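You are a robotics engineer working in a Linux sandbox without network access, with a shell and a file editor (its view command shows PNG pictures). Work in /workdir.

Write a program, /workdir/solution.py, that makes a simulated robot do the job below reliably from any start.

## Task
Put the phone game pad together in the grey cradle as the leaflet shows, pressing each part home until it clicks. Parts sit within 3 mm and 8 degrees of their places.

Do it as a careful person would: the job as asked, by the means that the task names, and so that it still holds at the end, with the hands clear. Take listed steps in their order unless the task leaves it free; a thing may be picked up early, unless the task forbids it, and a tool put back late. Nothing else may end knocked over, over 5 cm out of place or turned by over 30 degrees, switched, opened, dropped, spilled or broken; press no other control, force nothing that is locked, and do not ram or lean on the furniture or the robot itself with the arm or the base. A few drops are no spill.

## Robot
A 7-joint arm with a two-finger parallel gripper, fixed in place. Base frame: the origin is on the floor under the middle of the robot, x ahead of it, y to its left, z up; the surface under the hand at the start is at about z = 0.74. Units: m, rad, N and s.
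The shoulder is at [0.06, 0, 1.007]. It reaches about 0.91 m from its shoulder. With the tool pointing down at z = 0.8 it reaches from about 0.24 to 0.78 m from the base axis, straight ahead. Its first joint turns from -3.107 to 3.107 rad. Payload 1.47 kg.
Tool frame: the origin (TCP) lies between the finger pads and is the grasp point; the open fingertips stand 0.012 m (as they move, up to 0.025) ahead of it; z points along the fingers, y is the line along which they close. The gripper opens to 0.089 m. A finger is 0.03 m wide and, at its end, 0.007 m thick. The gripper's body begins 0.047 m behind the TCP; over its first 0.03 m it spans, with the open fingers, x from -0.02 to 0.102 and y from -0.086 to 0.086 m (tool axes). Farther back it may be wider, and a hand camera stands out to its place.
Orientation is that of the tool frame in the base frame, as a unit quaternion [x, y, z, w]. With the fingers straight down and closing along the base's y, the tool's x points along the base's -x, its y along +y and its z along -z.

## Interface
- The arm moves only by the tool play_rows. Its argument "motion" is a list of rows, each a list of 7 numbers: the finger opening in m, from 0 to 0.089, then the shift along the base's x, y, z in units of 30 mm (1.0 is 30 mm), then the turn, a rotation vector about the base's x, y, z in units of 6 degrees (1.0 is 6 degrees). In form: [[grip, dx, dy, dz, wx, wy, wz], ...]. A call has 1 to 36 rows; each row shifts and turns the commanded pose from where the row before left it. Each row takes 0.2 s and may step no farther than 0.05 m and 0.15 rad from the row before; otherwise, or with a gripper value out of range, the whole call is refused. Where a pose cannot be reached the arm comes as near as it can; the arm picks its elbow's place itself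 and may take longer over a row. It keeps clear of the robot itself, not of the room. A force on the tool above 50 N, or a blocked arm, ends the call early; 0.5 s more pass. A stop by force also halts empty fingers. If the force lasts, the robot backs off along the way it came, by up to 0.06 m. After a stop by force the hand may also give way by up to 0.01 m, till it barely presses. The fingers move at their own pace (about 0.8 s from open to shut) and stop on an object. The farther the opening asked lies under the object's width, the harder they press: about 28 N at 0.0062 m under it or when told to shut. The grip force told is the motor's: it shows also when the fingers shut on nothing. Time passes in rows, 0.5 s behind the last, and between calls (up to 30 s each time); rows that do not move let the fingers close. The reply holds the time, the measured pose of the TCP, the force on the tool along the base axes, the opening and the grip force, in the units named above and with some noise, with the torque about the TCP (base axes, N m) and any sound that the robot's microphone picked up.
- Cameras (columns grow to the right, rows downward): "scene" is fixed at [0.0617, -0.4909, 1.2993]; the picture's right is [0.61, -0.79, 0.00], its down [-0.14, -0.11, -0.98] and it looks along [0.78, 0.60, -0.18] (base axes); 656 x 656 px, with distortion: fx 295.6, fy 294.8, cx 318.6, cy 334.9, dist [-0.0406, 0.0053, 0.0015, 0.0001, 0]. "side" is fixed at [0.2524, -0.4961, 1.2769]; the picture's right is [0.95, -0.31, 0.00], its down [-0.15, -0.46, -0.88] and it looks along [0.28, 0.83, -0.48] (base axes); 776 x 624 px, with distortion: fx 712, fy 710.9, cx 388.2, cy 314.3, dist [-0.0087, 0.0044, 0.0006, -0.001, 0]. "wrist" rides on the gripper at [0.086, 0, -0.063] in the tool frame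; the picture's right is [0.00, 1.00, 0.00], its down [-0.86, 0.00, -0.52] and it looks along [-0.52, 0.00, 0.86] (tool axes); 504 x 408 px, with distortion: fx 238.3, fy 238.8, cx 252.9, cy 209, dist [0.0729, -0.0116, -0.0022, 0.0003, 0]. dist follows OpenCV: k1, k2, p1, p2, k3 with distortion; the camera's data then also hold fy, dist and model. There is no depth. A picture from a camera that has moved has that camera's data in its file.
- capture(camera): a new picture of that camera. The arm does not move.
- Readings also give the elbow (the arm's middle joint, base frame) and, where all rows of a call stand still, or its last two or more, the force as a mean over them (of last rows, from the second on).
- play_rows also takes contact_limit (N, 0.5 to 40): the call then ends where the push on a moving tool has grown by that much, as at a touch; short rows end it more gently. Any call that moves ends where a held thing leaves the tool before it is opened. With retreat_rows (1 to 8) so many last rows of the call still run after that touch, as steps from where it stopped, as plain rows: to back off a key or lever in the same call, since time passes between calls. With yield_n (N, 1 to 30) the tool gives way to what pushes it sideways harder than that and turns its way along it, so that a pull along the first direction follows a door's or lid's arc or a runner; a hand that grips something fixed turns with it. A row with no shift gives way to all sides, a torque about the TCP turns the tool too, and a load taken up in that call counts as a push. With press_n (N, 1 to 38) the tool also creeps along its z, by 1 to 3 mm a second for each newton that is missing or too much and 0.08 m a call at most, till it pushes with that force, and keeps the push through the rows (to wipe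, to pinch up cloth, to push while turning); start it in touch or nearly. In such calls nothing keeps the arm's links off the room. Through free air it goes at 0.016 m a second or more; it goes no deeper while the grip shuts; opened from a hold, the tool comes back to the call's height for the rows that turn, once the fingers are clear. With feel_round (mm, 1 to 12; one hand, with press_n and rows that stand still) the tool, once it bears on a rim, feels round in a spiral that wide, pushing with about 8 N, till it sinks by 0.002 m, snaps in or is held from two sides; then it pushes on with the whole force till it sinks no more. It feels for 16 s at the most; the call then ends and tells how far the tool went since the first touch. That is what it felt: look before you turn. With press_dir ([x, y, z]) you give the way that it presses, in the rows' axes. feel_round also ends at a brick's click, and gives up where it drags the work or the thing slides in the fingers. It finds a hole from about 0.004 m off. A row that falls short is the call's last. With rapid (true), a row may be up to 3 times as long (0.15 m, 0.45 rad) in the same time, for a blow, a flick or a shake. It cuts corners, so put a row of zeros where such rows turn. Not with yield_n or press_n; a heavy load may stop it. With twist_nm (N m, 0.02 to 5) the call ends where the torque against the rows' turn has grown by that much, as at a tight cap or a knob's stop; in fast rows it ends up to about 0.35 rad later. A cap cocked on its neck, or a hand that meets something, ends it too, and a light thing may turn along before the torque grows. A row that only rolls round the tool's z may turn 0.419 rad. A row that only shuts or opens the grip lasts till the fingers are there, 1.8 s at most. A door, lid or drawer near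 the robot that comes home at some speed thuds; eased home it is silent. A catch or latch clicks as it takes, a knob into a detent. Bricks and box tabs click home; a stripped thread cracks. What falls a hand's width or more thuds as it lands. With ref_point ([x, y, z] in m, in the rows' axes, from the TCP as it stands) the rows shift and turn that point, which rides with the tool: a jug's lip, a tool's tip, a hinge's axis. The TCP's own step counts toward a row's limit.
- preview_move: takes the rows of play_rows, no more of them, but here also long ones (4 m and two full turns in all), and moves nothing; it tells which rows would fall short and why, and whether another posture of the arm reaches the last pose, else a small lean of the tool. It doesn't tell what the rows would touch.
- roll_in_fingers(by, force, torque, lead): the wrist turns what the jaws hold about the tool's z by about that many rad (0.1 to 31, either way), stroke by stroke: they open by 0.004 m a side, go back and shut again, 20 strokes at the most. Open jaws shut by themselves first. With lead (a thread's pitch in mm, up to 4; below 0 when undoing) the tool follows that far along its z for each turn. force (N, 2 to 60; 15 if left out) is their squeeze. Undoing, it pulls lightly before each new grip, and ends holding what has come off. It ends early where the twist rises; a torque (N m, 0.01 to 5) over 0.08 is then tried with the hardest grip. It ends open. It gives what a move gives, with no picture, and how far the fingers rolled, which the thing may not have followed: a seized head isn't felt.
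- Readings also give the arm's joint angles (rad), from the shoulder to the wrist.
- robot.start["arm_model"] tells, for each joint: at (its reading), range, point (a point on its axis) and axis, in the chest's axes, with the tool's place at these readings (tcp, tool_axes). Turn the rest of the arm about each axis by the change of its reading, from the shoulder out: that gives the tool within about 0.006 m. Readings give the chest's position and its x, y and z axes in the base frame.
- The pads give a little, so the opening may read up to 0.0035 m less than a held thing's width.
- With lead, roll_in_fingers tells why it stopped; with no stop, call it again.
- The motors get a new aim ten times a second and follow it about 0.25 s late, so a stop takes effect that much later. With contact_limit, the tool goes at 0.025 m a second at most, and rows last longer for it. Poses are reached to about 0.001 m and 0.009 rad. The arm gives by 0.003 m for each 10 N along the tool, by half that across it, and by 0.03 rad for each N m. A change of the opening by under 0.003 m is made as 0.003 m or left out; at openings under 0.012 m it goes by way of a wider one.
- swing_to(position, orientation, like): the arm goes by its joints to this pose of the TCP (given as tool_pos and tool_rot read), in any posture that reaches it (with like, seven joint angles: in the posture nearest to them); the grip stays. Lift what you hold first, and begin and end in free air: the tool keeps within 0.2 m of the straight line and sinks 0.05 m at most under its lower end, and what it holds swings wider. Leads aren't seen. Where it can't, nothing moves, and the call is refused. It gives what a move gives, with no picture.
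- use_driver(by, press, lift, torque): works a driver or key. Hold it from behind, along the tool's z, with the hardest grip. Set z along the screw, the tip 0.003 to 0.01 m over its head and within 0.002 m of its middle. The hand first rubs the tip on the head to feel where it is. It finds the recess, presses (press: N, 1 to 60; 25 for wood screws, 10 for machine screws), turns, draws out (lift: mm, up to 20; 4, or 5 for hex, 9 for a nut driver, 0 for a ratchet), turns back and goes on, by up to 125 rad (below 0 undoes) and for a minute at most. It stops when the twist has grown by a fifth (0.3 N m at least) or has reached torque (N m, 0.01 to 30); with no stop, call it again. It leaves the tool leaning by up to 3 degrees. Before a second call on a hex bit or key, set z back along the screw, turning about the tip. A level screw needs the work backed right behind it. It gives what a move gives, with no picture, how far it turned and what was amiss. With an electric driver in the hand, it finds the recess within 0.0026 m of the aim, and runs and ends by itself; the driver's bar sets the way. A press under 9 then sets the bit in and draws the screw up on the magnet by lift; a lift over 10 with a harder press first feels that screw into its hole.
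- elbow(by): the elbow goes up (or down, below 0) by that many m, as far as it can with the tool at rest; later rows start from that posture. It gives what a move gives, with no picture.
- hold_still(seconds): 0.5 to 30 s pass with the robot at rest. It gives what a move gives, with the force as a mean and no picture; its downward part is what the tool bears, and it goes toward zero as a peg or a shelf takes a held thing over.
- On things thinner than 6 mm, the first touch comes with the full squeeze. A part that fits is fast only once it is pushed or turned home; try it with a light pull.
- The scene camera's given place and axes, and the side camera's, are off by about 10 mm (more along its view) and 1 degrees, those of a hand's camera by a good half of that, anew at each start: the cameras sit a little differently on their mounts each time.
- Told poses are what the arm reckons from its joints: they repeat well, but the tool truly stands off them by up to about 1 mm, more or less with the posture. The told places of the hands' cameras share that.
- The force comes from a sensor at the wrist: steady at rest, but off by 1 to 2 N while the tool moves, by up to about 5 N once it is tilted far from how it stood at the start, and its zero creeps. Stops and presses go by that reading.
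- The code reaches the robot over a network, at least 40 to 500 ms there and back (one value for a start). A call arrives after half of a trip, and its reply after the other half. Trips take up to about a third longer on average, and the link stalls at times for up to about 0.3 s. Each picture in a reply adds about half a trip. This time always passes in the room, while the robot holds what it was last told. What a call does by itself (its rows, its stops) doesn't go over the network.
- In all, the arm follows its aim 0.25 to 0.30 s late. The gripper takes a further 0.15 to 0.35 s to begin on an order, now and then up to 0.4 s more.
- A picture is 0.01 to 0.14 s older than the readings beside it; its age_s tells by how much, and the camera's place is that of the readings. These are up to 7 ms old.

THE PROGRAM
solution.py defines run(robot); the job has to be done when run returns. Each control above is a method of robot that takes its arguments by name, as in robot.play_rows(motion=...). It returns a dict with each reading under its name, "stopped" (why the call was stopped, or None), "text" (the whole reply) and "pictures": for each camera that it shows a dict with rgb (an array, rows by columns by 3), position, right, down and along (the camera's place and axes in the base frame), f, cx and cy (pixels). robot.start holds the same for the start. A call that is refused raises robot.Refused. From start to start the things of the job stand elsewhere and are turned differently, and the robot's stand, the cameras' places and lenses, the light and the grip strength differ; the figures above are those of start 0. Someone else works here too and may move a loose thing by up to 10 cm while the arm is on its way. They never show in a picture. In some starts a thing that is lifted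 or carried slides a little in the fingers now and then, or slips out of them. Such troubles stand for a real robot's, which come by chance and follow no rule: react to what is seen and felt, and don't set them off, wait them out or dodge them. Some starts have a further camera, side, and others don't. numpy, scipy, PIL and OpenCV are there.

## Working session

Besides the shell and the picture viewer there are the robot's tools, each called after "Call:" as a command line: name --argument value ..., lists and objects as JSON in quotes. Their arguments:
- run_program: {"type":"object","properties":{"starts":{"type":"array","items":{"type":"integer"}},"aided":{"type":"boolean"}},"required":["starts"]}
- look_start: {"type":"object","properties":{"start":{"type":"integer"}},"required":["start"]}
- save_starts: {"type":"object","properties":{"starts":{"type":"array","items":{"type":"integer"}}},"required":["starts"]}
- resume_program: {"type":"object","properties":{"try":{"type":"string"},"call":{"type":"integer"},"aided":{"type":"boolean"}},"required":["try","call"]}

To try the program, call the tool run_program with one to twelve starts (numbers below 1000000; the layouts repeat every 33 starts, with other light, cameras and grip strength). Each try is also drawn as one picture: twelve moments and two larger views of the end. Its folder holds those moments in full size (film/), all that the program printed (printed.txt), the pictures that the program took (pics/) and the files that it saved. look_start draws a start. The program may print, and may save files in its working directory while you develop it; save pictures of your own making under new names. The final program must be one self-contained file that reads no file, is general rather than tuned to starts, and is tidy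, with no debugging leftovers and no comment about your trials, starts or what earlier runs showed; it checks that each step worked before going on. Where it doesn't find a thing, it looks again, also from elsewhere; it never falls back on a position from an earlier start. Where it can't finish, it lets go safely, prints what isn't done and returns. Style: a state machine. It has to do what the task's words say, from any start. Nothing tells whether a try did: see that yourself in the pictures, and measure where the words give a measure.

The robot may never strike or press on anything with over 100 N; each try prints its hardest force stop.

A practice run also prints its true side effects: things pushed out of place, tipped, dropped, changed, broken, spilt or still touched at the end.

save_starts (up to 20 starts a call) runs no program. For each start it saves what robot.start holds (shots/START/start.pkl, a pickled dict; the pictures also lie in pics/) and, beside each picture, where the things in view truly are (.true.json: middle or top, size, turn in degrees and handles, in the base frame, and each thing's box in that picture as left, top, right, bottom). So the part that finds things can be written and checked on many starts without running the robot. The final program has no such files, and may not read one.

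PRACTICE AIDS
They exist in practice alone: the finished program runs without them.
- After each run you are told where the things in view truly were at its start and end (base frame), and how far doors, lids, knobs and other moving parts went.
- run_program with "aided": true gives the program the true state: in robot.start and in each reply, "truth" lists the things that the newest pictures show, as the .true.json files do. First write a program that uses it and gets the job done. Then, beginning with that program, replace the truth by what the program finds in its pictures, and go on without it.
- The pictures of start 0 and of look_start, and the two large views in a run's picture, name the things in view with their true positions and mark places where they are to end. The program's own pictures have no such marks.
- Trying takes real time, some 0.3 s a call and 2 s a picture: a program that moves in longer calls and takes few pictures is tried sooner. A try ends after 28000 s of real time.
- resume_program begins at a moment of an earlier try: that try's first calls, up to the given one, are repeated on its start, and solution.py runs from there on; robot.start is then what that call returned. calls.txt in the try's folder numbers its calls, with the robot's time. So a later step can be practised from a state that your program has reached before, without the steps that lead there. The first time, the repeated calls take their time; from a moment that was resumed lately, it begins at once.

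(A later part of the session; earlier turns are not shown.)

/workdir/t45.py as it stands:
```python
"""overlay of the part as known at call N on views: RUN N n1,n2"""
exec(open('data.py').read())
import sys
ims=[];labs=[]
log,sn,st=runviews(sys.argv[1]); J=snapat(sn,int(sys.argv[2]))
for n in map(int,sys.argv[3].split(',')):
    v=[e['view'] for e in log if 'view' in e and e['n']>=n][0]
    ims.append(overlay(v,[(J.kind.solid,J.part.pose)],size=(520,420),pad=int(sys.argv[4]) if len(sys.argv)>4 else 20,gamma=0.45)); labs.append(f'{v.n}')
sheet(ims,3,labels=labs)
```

```bash
cd /workdir && cat runs/02[345]*/trace.txt | grep -oE " (snap|pop|thud|click|crack)[a-z ,]*$" | sort | uniq -c; python t45.py 025_start243 544 454,457,507,510,541,543 40
```

```text
      9  pop
    439  snap
```

View /workdir/v/a.png

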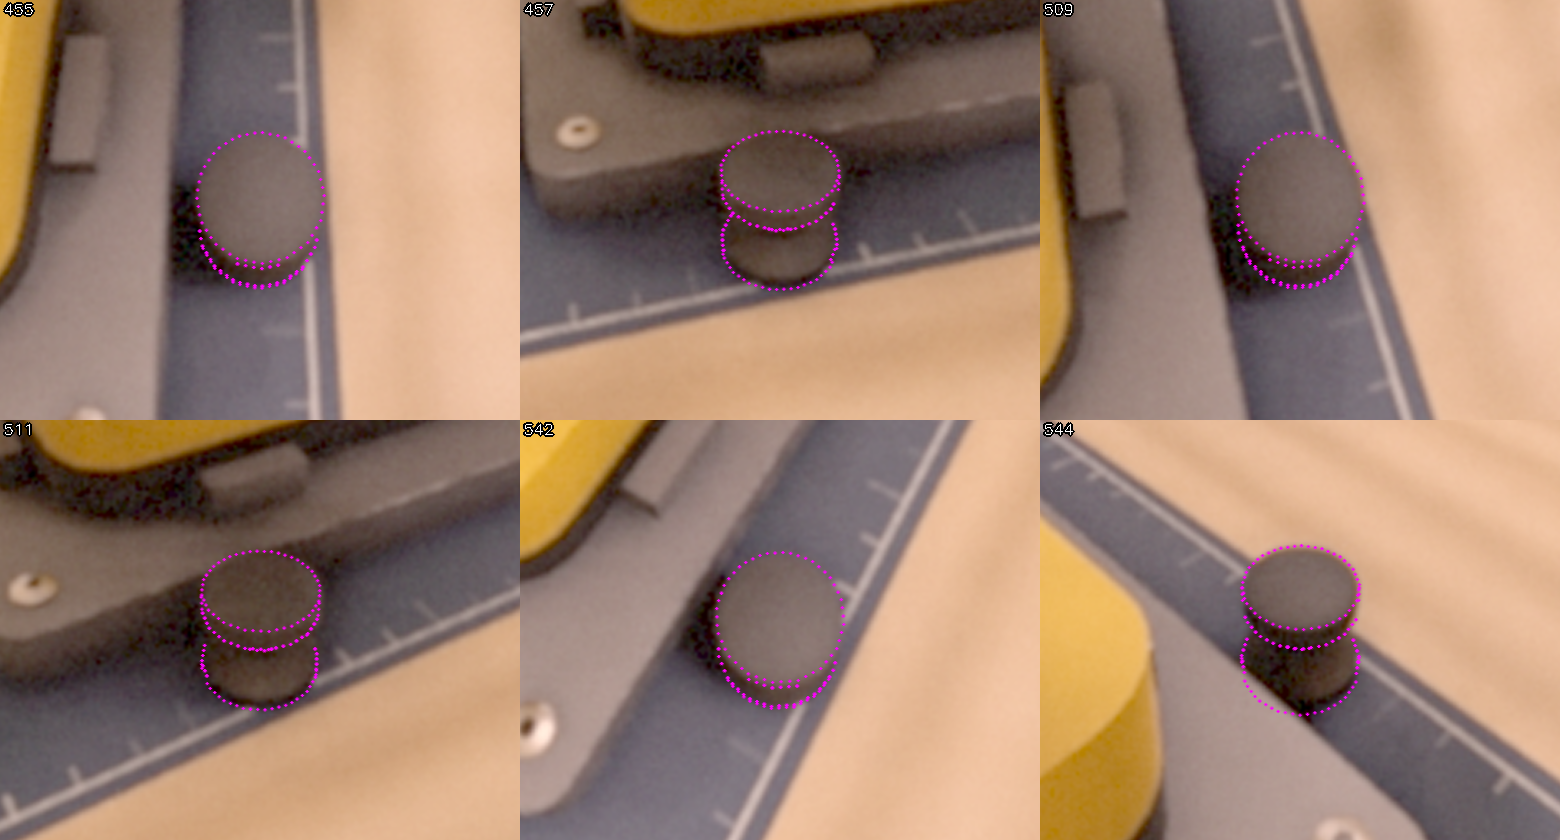

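```bash
cd /workdir && wc -l src/*.py && cat mk.py && cat src/h_job.py
```

```text
   228 src/a_geometry.py
   190 src/b_parts.py
   235 src/c_vision.py
   333 src/d_search.py
   180 src/e_arm.py
   188 src/f_bench.py
   276 src/g_plan.py
   526 src/h_job.py
  2156 total
"""dev: python mk.py [final] [resume RUN CALL] [exp/file.py ...] [NAME=value ...] -> solution.py"""
import sys,glob,pickle,zlib,base64
a=sys.argv[1:]
s=''.join(open(f).read() for f in sorted(glob.glob('/workdir/src/*.py')))
if 'final' not in a:
    s+=open('/workdir/exp/log.py').read()
    if 'resume' in a:
        run,call=a[a.index('resume')+1:][:2]
        d=glob.glob(f'/workdir/runs/{run}*')[0]; log,sn,st=pickle.load(open(d+'/log.pkl','rb'))
        n,name,data=[x for x in sn if x[0]==int(call)][-1]
        s+=f'\nRESUME={base64.b64encode(zlib.compress(data))!r}\nRESUME_N={n}\nRESUME_STATE={name!r}\n'; print(d,n,name)
    s+='\n'+''.join(x+'\n' for x in a if '=' in x)+''.join(open(x).read() for x in a if x.endswith('.py'))
compile(s,'solution.py','exec'); open('/workdir/solution.py','w').write(s)


# ---------------------------------------------------------------- the job

# Views of the cradle for the calibration: yaw against the pad frame and slant in degrees, distance
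CALIBRATION_VIEWS = [(180, 10, 0.16), (180, 62, 0.17), (240, 35, 0.17), (120, 62, 0.17),
                     (60, 62, 0.17), (0, 10, 0.16), (0, 62, 0.17), (-60, 35, 0.17)]
BENCH_AREA = grid(np.arange(-0.45, 0.42, SEARCH_PITCH), np.arange(-0.345, 0.27, SEARCH_PITCH))
SEARCH_ORDER = [SHELL, COVER, BOARD, CELL, CLIP, KEY, STICK, CAP, MOTOR, RED_BUTTON, *BUTTONS.values()]
PARENTS = {MOTOR: SHELL, CELL: SHELL, BOARD: SHELL, COVER: SHELL, STICK: BOARD, SHELL: CRADLE}
LARGE = (SHELL, BOARD, COVER)
PLATE = 11.8 * MM  # the top of the cradle's plate
HOVER = 22 * MM
PUSHES = (10, 16, 24)
LEAST_MERIT = 0.65  # of a fit that counts as a sighting
MOST_SETBACKS = 12  # in one step; the whole job may have three times as many
MOST_DETOURS = 8    # so often a part may be moved elsewhere than to its seat before that counts as a setback


class State(Enum):
    CALIBRATE = auto()
    SURVEY = auto()
    LOCATE = auto()
    DRAW_NEAR = auto()
    PICK = auto()
    CARRY = auto()
    SET_DOWN = auto()
    STAND_UP = auto()
    SEAT = auto()
    INSPECT = auto()
    PRESS = auto()
    ADVANCE = auto()
    RECOVER = auto()
    FINISH = auto()
    DONE = auto()


class Job:
    """The state machine. Each state is a method that does its work and gives the next state."""

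    def __init__(self, robot):
        self.robot = robot
        self.arm = Arm(robot)
        self.pilot = Pilot(self.arm)
        self.pad = self.grey = None
        self.fixtures, self.seated, self.loose = [], [], []
        self.surveys = self.all_setbacks = 0
        self.begin_step()

    def begin_step(self):
        self.part = None    # the part for this step, where it was last seen
        self.plan = None
        self.hold = None    # the tool's pose in the frame of the part, while it is held
        self.askew = 0      # how far the part may have failed to swing round as the jaws shut
        self.origin = None  # the tool's pose where the part was taken
        self.socket = None  # the pose in which the held part is to end, as last seen
        self.failed = []    # tool poses of grasps that came to nothing
        self.bumps = []     # what the fingers have met
        self.doubts = []    # places where the part was sought in vain
        self.pressed = False  # whether the part has been pressed in vain as it now lies
        self.wary = False     # whether there has been a setback since the last survey
        self.setbacks = self.misses = self.detours = 0
        self.arm.sounds.clear()

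    def run(self, state=State.CALIBRATE):
        while state is not State.DONE:
            try:
                state = getattr(self, state.name.lower())()
            except (Setback, self.robot.Refused) as setback:
                print(f"{state.name.lower()} ({self.kind.name}): {setback}")
                self.setbacks += 1
                self.all_setbacks += 1
                state = State.RECOVER if self.patience > -4 else State.DONE
        left = [step.kind.name for step in STEPS[len(self.seated):]]
        print("Not done: " + ", ".join(left) if left else "The game pad is put together.")

    # ---- what is known

    @property
    def step(self):
        return STEPS[min(len(self.seated), len(STEPS) - 1)]

    @property
    def kind(self):
        return self.step.kind

    @property
    def others(self):
        return self.fixtures + self.seated + self.loose

    @property
    def assembly(self):
        """The pad frame as the shell has it, which has a little play in the cradle."""
        return self.seated[0].pose @ inverse(STEPS[0].seat) if self.seated else self.pad

    @property
    def seat_pose(self):
        return self.assembly @ self.step.seat

    @property
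    def berths(self):
        """Where the part may be put: in its seat, and the lying clip also in its holder."""
        stands = self.kind is CLIP and tilt_of(self.part.pose) > 45 * DEG
        return [Thing(CRADLE, self.seat_pose)] + [thing for thing in self.fixtures if stands and thing.kind is HOLDER]

    @property
    def patience(self):
        """How many more setbacks are borne."""
        return min(MOST_SETBACKS - self.setbacks, 3 * MOST_SETBACKS - self.all_setbacks)

    @property
    def latched(self):
        return self.arm.sounds[-1:] == ["snap"]

    @property
    def proud(self):
        """How high the held part stands over its socket."""
        return self.arm.tool[2, 3] - (self.socket @ self.hold)[2, 3]

    def in_seat(self):
        offset = inverse(self.seat_pose) @ self.part.pose
        askew = wrap(yaw_of(offset), 2 * np.pi / self.kind.turns) if self.kind.turns else 0
        return np.linalg.norm(offset[:2, 3]) < 2 * MM and offset[2, 3] < (2 if self.kind is SHELL else 5) * MM \
            and tilt_of(offset) < 8 * DEG and abs(askew) < 5 * DEG

    def holding(self):
        return self.hold is not None and self.arm.opening > self.plan.grasp.width - 4.5 * MM

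    def airspace(self):
        lying = [self.part] if self.part and self.hold is None else []
        return Relief(self.pad, self.others + lying, CLUTTER)

    def terrain(self, points):
        """Where a part above each of the points would lie."""
        return Relief(self.pad, self.fixtures[:1] + self.seated).drop(points)

    def planner(self):
        return Planner(self.arm.kinematics, self.pad, self.others + self.bumps)

    def travel(self, target):
        load = np.zeros((0, 3)) if self.hold is None else apply(inverse(self.hold), self.kind.solid.skin)
        self.pilot.travel(target, self.airspace(), load)

    # ---- looking

    def see(self, point, reach, slant, **wishes):
        self.arm.grip = WIDEST
        self.travel(self.pilot.viewpoint(point, reach, slant * DEG, self.airspace(), **wishes))
        return self.arm.look()

    def place_cradle(self, pad, doubt=0.0):
        """Takes this for the pad frame; the leaflet stands somewhere behind it."""
        self.pad = pad
        self.fixtures = [Thing(CRADLE, pad)] + [Thing(LEAFLET, pad @ shift(x, -doubt) @ LEAFLET_STAND)
                                                for x in (-0.09, 0.09)]

    def interpret(self, views):
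        """The part's pose in close views and its merit; off the bench it may lie at any slant."""
        kind, covers, centre = self.kind, solids(self.others), middle(self.part)
        evidences = [Evidence(view, self.grey, self.others) for view in views]
        place = self.terrain(centre)
        if place[2] < self.pad[2, 3] + CARD and centre[2] < self.pad[2, 3] + CLUTTER:
            return refine(kind, place, evidences, covers)
        believed = examine(kind, self.part.pose, views, covers)
        fits = [Fit(believed.pose, merit(kind.solid, believed, evidences) + 0.35)]
        if believed.support < 0.8:
            resting = refine(kind, place, evidences, covers)
            slanted = examine(kind, resting.pose, views, covers)
            fits += [resting, Fit(slanted.pose, merit(kind.solid, slanted, evidences) + 0.25)]
        return max(fits, key=lambda entry: entry.support)

    def measure(self):
        """Updates the part's pose from two close views, twice if the first two leave doubt."""
        kind, radius = self.kind, self.kind.solid.radius
        needed = LEAST_MERIT + self.wary * (0.1 if kind is SHELL else 0.3)
        for _ in range(2):
            centre, top = middle(self.part), self.part.pose[:3, 2]
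            views = []
            for slant in (20, 45):
                views.append(self.see(centre, 0.13 + radius / 2, slant, radius=radius,
                                      unlike=[unit(centre - view.eye) for view in views]))
            T, rating = self.interpret(views)
            self.part = Thing(kind, T @ kind.flip if kind in TWO_ENDED and T[:3, 2] @ top < -0.2 else T)
            aimed = np.linalg.norm((middle(self.part) - centre)[:2]) < 7 * MM
            if rating < LEAST_MERIT or (aimed and rating >= needed):
                break
        if rating < needed:
            self.part = None
            self.doubts.append(centre)
            raise Setback("it is not where it was expected")

    def sight_seat(self, view, covers):
        """The seat as this view has it, which cancels the arm's own error."""
        sigma = [MM, MM, LOCKED, LOCKED, LOCKED, 0.005]
        drift = fit(CRADLE.solid, self.pad, [view], sigma, covers=covers + solids(self.seated)).pose @ inverse(self.pad)
        for parent in self.seated:
            if parent.kind is PARENTS.get(self.kind, COVER):
                rest = solids(thing for thing in self.seated if thing is not parent)
                found = fit(parent.kind.solid, drift @ parent.pose, [view], np.multiply(sigma, 0.4),
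                            reaches=(2, 1.5), covers=covers + rest + solids(self.fixtures[:1]))
                drift = found.pose @ inverse(parent.pose)
        return drift @ self.seat_pose

    # ---- touching

    def touch(self, point):
        """Brings the shut fingertips down on a point till they bear on it."""
        target = self.planner().push(point)
        self.travel(shift(z=HOVER) @ target)
        self.arm.set_grip(0)
        if not self.arm.move(shift(z=-0.008) @ target, stride=0.002, contact_limit=2):
            self.rise()
            raise Setback("the fingertips met nothing")
        self.arm.press(4)

    def push_home(self, forces):
        """Presses harder and harder till the part clicks."""
        for force in forces:
            if not self.latched:
                self.arm.press(force, yield_n=1.5)

    def insert(self, socket, depth, feel=False):
        """Lowers the part into a socket, feeling for it if asked; tells whether it came within that depth."""
        arm, target = self.arm, socket @ self.hold

        def entered():
            offset = arm.tool[:3, 3] - target[:3, 3]
            return self.latched or (-3 * MM < offset[2] < depth and np.linalg.norm(offset[:2]) < 3.5 * MM)

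        arm.sounds.clear()
        arm.go(shift(z=HOVER - 2 * MM) @ target)
        arm.move(shift(z=-0.004) @ target, stride=0.002, contact_limit=2)
        for _ in range(6):
            height = arm.tool[2, 3]
            self.push_home([5])
            if entered() or arm.tool[2, 3] > height - MM:
                break
        if feel and not entered():
            arm.press(10, feel_round=2.5)
            self.push_home([5])
        return entered()

    def thread(self, depth, sink, forces=()):
        """Feels for the clip's slot across it, where the camera judges least well, and then along it.

        The clip is in when it clicks under the forces, or stands by `sink` lower than on the rim.
        """
        places, levels = [self.socket @ shift(y=count * 1.3 * MM) for count in (0, 1, -1, 2, -2, 3, -3)], []
        for place in places:
            low = self.insert(place, depth)
            levels.append(self.proud)
            if low:
                self.push_home(forces)
                if self.latched or not forces:
                    return True
            if np.ptp(levels) > 1.3 * MM:
                return any(self.insert(places[np.argmin(levels)] @ shift(along * MM), max(depth, max(levels) - sink))
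                           for along in (0, 0.8, -0.8))
        return False

    def conclude(self, went_in, spare):
        """Lets go of a part that went in, and draws back one that did not."""
        self.arm.ease()
        if not self.holding():
            raise Setback("it slipped out of the fingers")
        if not went_in:
            self.misses += 1
            self.rise(HOVER)
            raise Setback("it did not go in")
        self.let_go(spare)

    def rise(self, height=0.035):
        target = shift(z=height) @ self.arm.aim
        if self.arm.move(target):
            self.arm.go(target)

    def let_go(self, spare):
        if self.hold is not None:
            self.part, self.hold = Thing(self.kind, self.arm.tool @ inverse(self.hold)), None
        self.arm.set_grip(max(self.arm.opening, self.plan.grasp.width) + spare)
        self.rise(0.07 if self.kind is CLIP else 0.035)

    def take_back(self):
        self.plan = Plan(self.plan.grasp, self.origin @ inverse(self.hold), None)
        return State.CARRY

    def end_detour(self):
        self.detours += 1
        if self.detours > MOST_DETOURS or self.patience < 0:
            raise Setback("it has not got to its seat")
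        return State.LOCATE

    # ---- the states

    def calibrate(self):
        """Finds the cradle from afar, then works out the hand camera's mount from views of it."""
        cameras = sorted(self.robot.start["pictures"])
        camera = cameras[self.setbacks % len(cameras)]
        self.place_cradle(spot_cradle(View(self.robot.capture(camera=camera)["pictures"][camera])).pose, 0.04)
        self.arm.mount = np.eye(4)
        views = [self.see(self.pad[:3, 3], 0.26, 15, facing=yaw_of(self.pad) + np.pi)]
        seen = [fit_cradle(views[0], self.pad, 0.07, 6 * DEG)]
        if seen[0].support < 0.3:
            raise Setback("the cradle was not found")
        self.place_cradle(shift(*seen[0].pose[:2, 3], BENCH_HEIGHT) @ turn(z=yaw_of(seen[0].pose)))
        self.touch(self.pad[:3, 3] + PLATE * UP)
        height = self.arm.tool[2, 3] - fingertip(0) - PLATE
        self.arm.ease()
        self.rise()
        for yaw, slant, reach in CALIBRATION_VIEWS:
            views.append(self.see(self.pad[:3, 3] + 0.012 * UP, reach, slant, facing=yaw_of(self.pad) + yaw * DEG))
            seen.append(fit_cradle(views[-1], self.pad, 0.03, 3 * DEG))
        self.arm.mount, pad, support = calibrate(views, seen, height)
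        if support < 0.6:
            raise Setback("the views of the cradle disagree")
        self.place_cradle(pad)
        for view in views:
            view.pose = view.pose @ self.arm.mount
        self.grey = cradle_grey(views, pad)
        return State.SURVEY

    def survey(self):
        """Looks over the whole bench, each time from other places, and finds all loose parts."""
        self.loose, self.wary, known = [], False, [self.part] if self.part else []
        stagger = 0.03 * (0, 1, -1)[self.surveys % 3]
        self.surveys += 1
        xs = np.linspace(0.33, -0.33, 4) + stagger
        views = [self.see(apply(self.pad, (x, y - stagger / 2, 0)), 0.25, 15, aside=30 * DEG)
                 for y, row in ((0.17, xs), (0, xs[::-1]), (-0.18, xs)) for x in row]
        evidences = [Evidence(view, self.grey, self.fixtures[:1] + self.seated + known) for view in views]
        terrain, last = self.terrain(apply(self.pad, BENCH_AREA)), find_leaflet(evidences, self.pad)
        self.fixtures = [thing for thing in self.fixtures if thing.kind is not LEAFLET] + [last]
        for kind in sorted([step.kind for step in STEPS[len(self.seated + known):]], key=SEARCH_ORDER.index):
            for evidence in evidences:
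                evidence.explain(last.kind.solid, last.pose)
            doubts = self.doubts if kind is self.kind else ()
            last = Thing(kind, find(kind, evidences, terrain, doubts).pose)
            self.loose.append(last)
            if kind is CELL:
                self.fixtures[1:-1] = find_holder(last, evidences)
        return State.LOCATE

    def locate(self):
        """Measures the part for this step from close by and plans how to take it."""
        if self.part is None:
            self.part = self.loose.pop([thing.kind for thing in self.loose].index(self.kind))
        self.measure()
        if self.in_seat() and not self.pressed:
            return State.ADVANCE if self.kind is SHELL else State.PRESS
        planner = self.planner()
        self.plan = planner.direct(self.part, self.berths, self.failed)
        if self.plan is None and self.kind is not BOARD:
            self.plan = planner.staged(self.part, self.berths, self.failed)
        if self.plan:
            return State.PICK
        if self.kind in LARGE and self.bumps:
            self.bumps = []
            raise Setback("there is no way to take it")
        return State.DRAW_NEAR

    def draw_near(self):
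        """Moves a part that cannot be taken where it lies to a better place with the shut fingertips."""
        arm, planner, self.bumps = self.arm, self.planner(), []
        target, pull = planner.tug(self.part) if self.kind in LARGE else planner.shove(self.part)
        arm.grip = 0
        self.travel(shift(z=min(self.kind.solid.high[2], 0.018) + 0.015) @ target)
        arm.move(target, stride=0.002, contact_limit=2)
        arm.move(shift(z=pull[2]) @ arm.aim, shift(*pull) @ arm.aim, stride=0.004, contact_limit=15)
        self.part = Thing(self.kind, shift(*0.9 * (arm.tool - target)[:2, 3]) @ self.part.pose)
        self.rise()
        return self.end_detour()

    def pick(self):
        """Goes above the part, makes sure that it is still there, and takes it."""
        arm, grasp, solid = self.arm, self.plan.grasp, self.kind.solid
        self.failed.append(grasp.tool)
        arm.grip = min(WIDEST, grasp.opening + 0.025)
        self.travel(shift(z=0.03) @ grasp.tool)
        view = arm.look()
        found = fit(solid, self.part.pose, [view], level_sigma(self.kind, self.part.pose, MM),
                    covers=solids(self.others))
        if found.support < 0.2 or distance(found.pose, self.part.pose) > 2.5 * MM:
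            found = best_match(solid, [self.part.pose], [Evidence(view, self.grey, self.others)])
            if found.share < 0.3 and self.setbacks < 2:
                raise Setback("it has moved")
        target = found.pose @ inverse(self.part.pose) @ grasp.tool
        self.part = Thing(self.kind, found.pose)
        arm.set_grip(grasp.opening)
        arm.move(shift(z=0.012) @ target, contact_limit=8)
        if not arm.reading["stopped"]:
            arm.move(target, stride=0.004, contact_limit=4, rest=1)
        if distance(arm.tool, target) > 2.5 * MM:
            self.bumps += under_fingers(arm.tool, arm.opening)
            self.rise()
            raise Setback("the fingers met something")
        if self.kind is BOARD and grasp.width < 2 * SOCKET * MM:
            arm.press(3)
        arm.set_grip(0)
        if not grasp.width - 4.5 * MM < arm.opening < grasp.opening - SPARE + 2 * MM:
            self.let_go(SPARE)
            raise Setback("the fingers did not close on it")
        error = inverse(target) @ arm.tool
        self.hold, self.askew = hold_of(grasp) @ shift(error[0, 3], 0, error[2, 3]), grasp.askew
        self.origin, self.pressed = arm.tool, False
        return State.CARRY

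    def carry(self):
        """Takes the part above its goal and looks how it now sits in the fingers."""
        arm = self.arm
        self.travel(shift(z=HOVER) @ self.plan.goal @ self.hold)
        view = arm.look()
        if not self.holding():
            raise Setback("it slipped out of the fingers")
        found = find_carried(self.kind, view.tool @ inverse(self.hold), view, self.askew)
        self.hold, self.askew = inverse(found.pose) @ view.tool, 0
        covers = [(self.kind.solid, found.pose)]
        if self.plan.berth is CRADLE:
            way_round = pose(rotation=(inverse(self.seat_pose) @ self.plan.goal)[:3, :3])
            self.socket = self.sight_seat(view, covers) @ way_round
            return State.SEAT
        if self.plan.berth is HOLDER:
            self.socket, support = track_holder(self.plan.goal, view, covers)
            if support < 0.5:
                raise Setback("its holder is not where it was")
            self.fixtures[1:-1] = [Thing(HOLDER, self.socket)]
            return State.STAND_UP
        return State.SET_DOWN

    def set_down(self):
        """Lowers the part until it touches the bench and lets it go, drawing one that stands on edge over."""
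        arm, goal = self.arm, self.plan.goal
        arm.move(shift(z=-0.008) @ goal @ self.hold, stride=0.003, contact_limit=2)
        if all(abs(abs(goal[2, 2]) - abs(rest[2, 2])) > 0.03 for rest in self.kind.rests):
            back = -unit(arm.tool[:3, 2] * (1, 1, 0))
            arm.move(shift(*(1.5 * back - 0.5 * UP) * MM) @ arm.aim, stride=MM)
            arm.grip = self.plan.grasp.width + 3 * MM
            arm.move(shift(*3 * MM * back) @ arm.aim, stride=0.6 * MM)
        self.let_go(SPARE)
        return self.end_detour()

    def stand_up(self):
        """Stands the clip in its holder, where it can be taken from above."""
        self.conclude(self.thread(3.5 * MM, 9 * MM), SPARE)
        return self.end_detour()

    def seat(self):
        """Lowers the part into its seat and presses it until it clicks."""
        kind = self.kind
        depth = kind.drop + (2.8 + 0.8 * min(self.misses, 2)) * MM
        went_in = self.thread(depth, 1.3 * MM, PUSHES) if kind is CLIP else self.insert(self.socket, depth, feel=True)
        if went_in and kind is not SHELL and not kind.drop:
            self.push_home(PUSHES)
        if kind in TWO_ENDED and went_in and not self.latched and self.proud < MM:
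            print(f"The {kind.name} went home without a click, so it is upside down.")
            self.arm.ease()
            self.rise(HOVER)
            self.hold = kind.flip @ self.hold
            return self.take_back()
        self.conclude(went_in, kind.release)
        return State.ADVANCE if self.latched else State.INSPECT

    def inspect(self):
        """Looks at a part that was let go without a click."""
        self.measure()
        if not self.in_seat():
            raise Setback("it does not lie in its seat")
        return State.ADVANCE if self.kind is SHELL else State.PRESS

    def press(self):
        """Presses a part that lies in its seat home with the shut fingertips."""
        top = apply(self.seat_pose, self.kind.solid.centre * (1, 1, 2))
        self.touch(top)
        self.push_home([*PUSHES, 32])
        self.arm.ease()
        proud = self.arm.tool[2, 3] - fingertip(0) - top[2]
        self.rise()
        if self.latched:
            return State.ADVANCE
        self.pressed = True
        if proud < -2.5 * MM:
            self.part = None
            raise Setback("the seat is empty")
        if self.kind in TWO_ENDED:
            self.part = Thing(self.kind, self.part.pose @ self.kind.flip)
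            raise Setback("it did not click, so it is upside down")
        if proud > 0.7 * MM:
            raise Setback("it did not click")
        return State.ADVANCE

    def advance(self):
        """Books the part as seated and turns to the next step."""
        home = self.seat_pose
        if self.kind is SHELL:
            home = shift(*self.part.pose[:2, 3], home[2, 3]) @ turn(z=yaw_of(self.part.pose))
        self.seated.append(Thing(self.kind, home))
        self.begin_step()
        return State.LOCATE if len(self.seated) < len(STEPS) else State.FINISH

    def recover(self):
        """Chooses where to take up the work again; a part that keeps missing its seat is put back."""
        self.wary = True
        if self.hold is not None and not self.holding():
            offset = inverse(self.seat_pose) @ self.arm.tool @ inverse(self.hold)
            self.part = Thing(self.kind, self.seat_pose) if np.linalg.norm(offset[:2, 3]) < 0.01 else None
            self.hold = None
        if self.hold is not None and self.patience > -2:
            return self.take_back() if self.setbacks % 2 == 0 or self.patience < 0 else State.CARRY
        if self.patience < 0:
            return State.FINISH
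        if self.grey is None:
            return State.CALIBRATE
        crowded = self.bumps and self.setbacks % 3 == 0
        return State.LOCATE if self.part and not crowded else State.SURVEY

    def finish(self):
        """Puts down whatever is still held and takes the hand clear."""
        arm = self.arm
        if self.holding():
            arm.move(shift(z=-0.15) @ arm.aim, stride=0.005, contact_limit=2)
            self.let_go(SPARE)
        arm.move(shift(z=0.08) @ arm.aim)
        return State.DONE


def run(robot):
    Job(robot).run()
```

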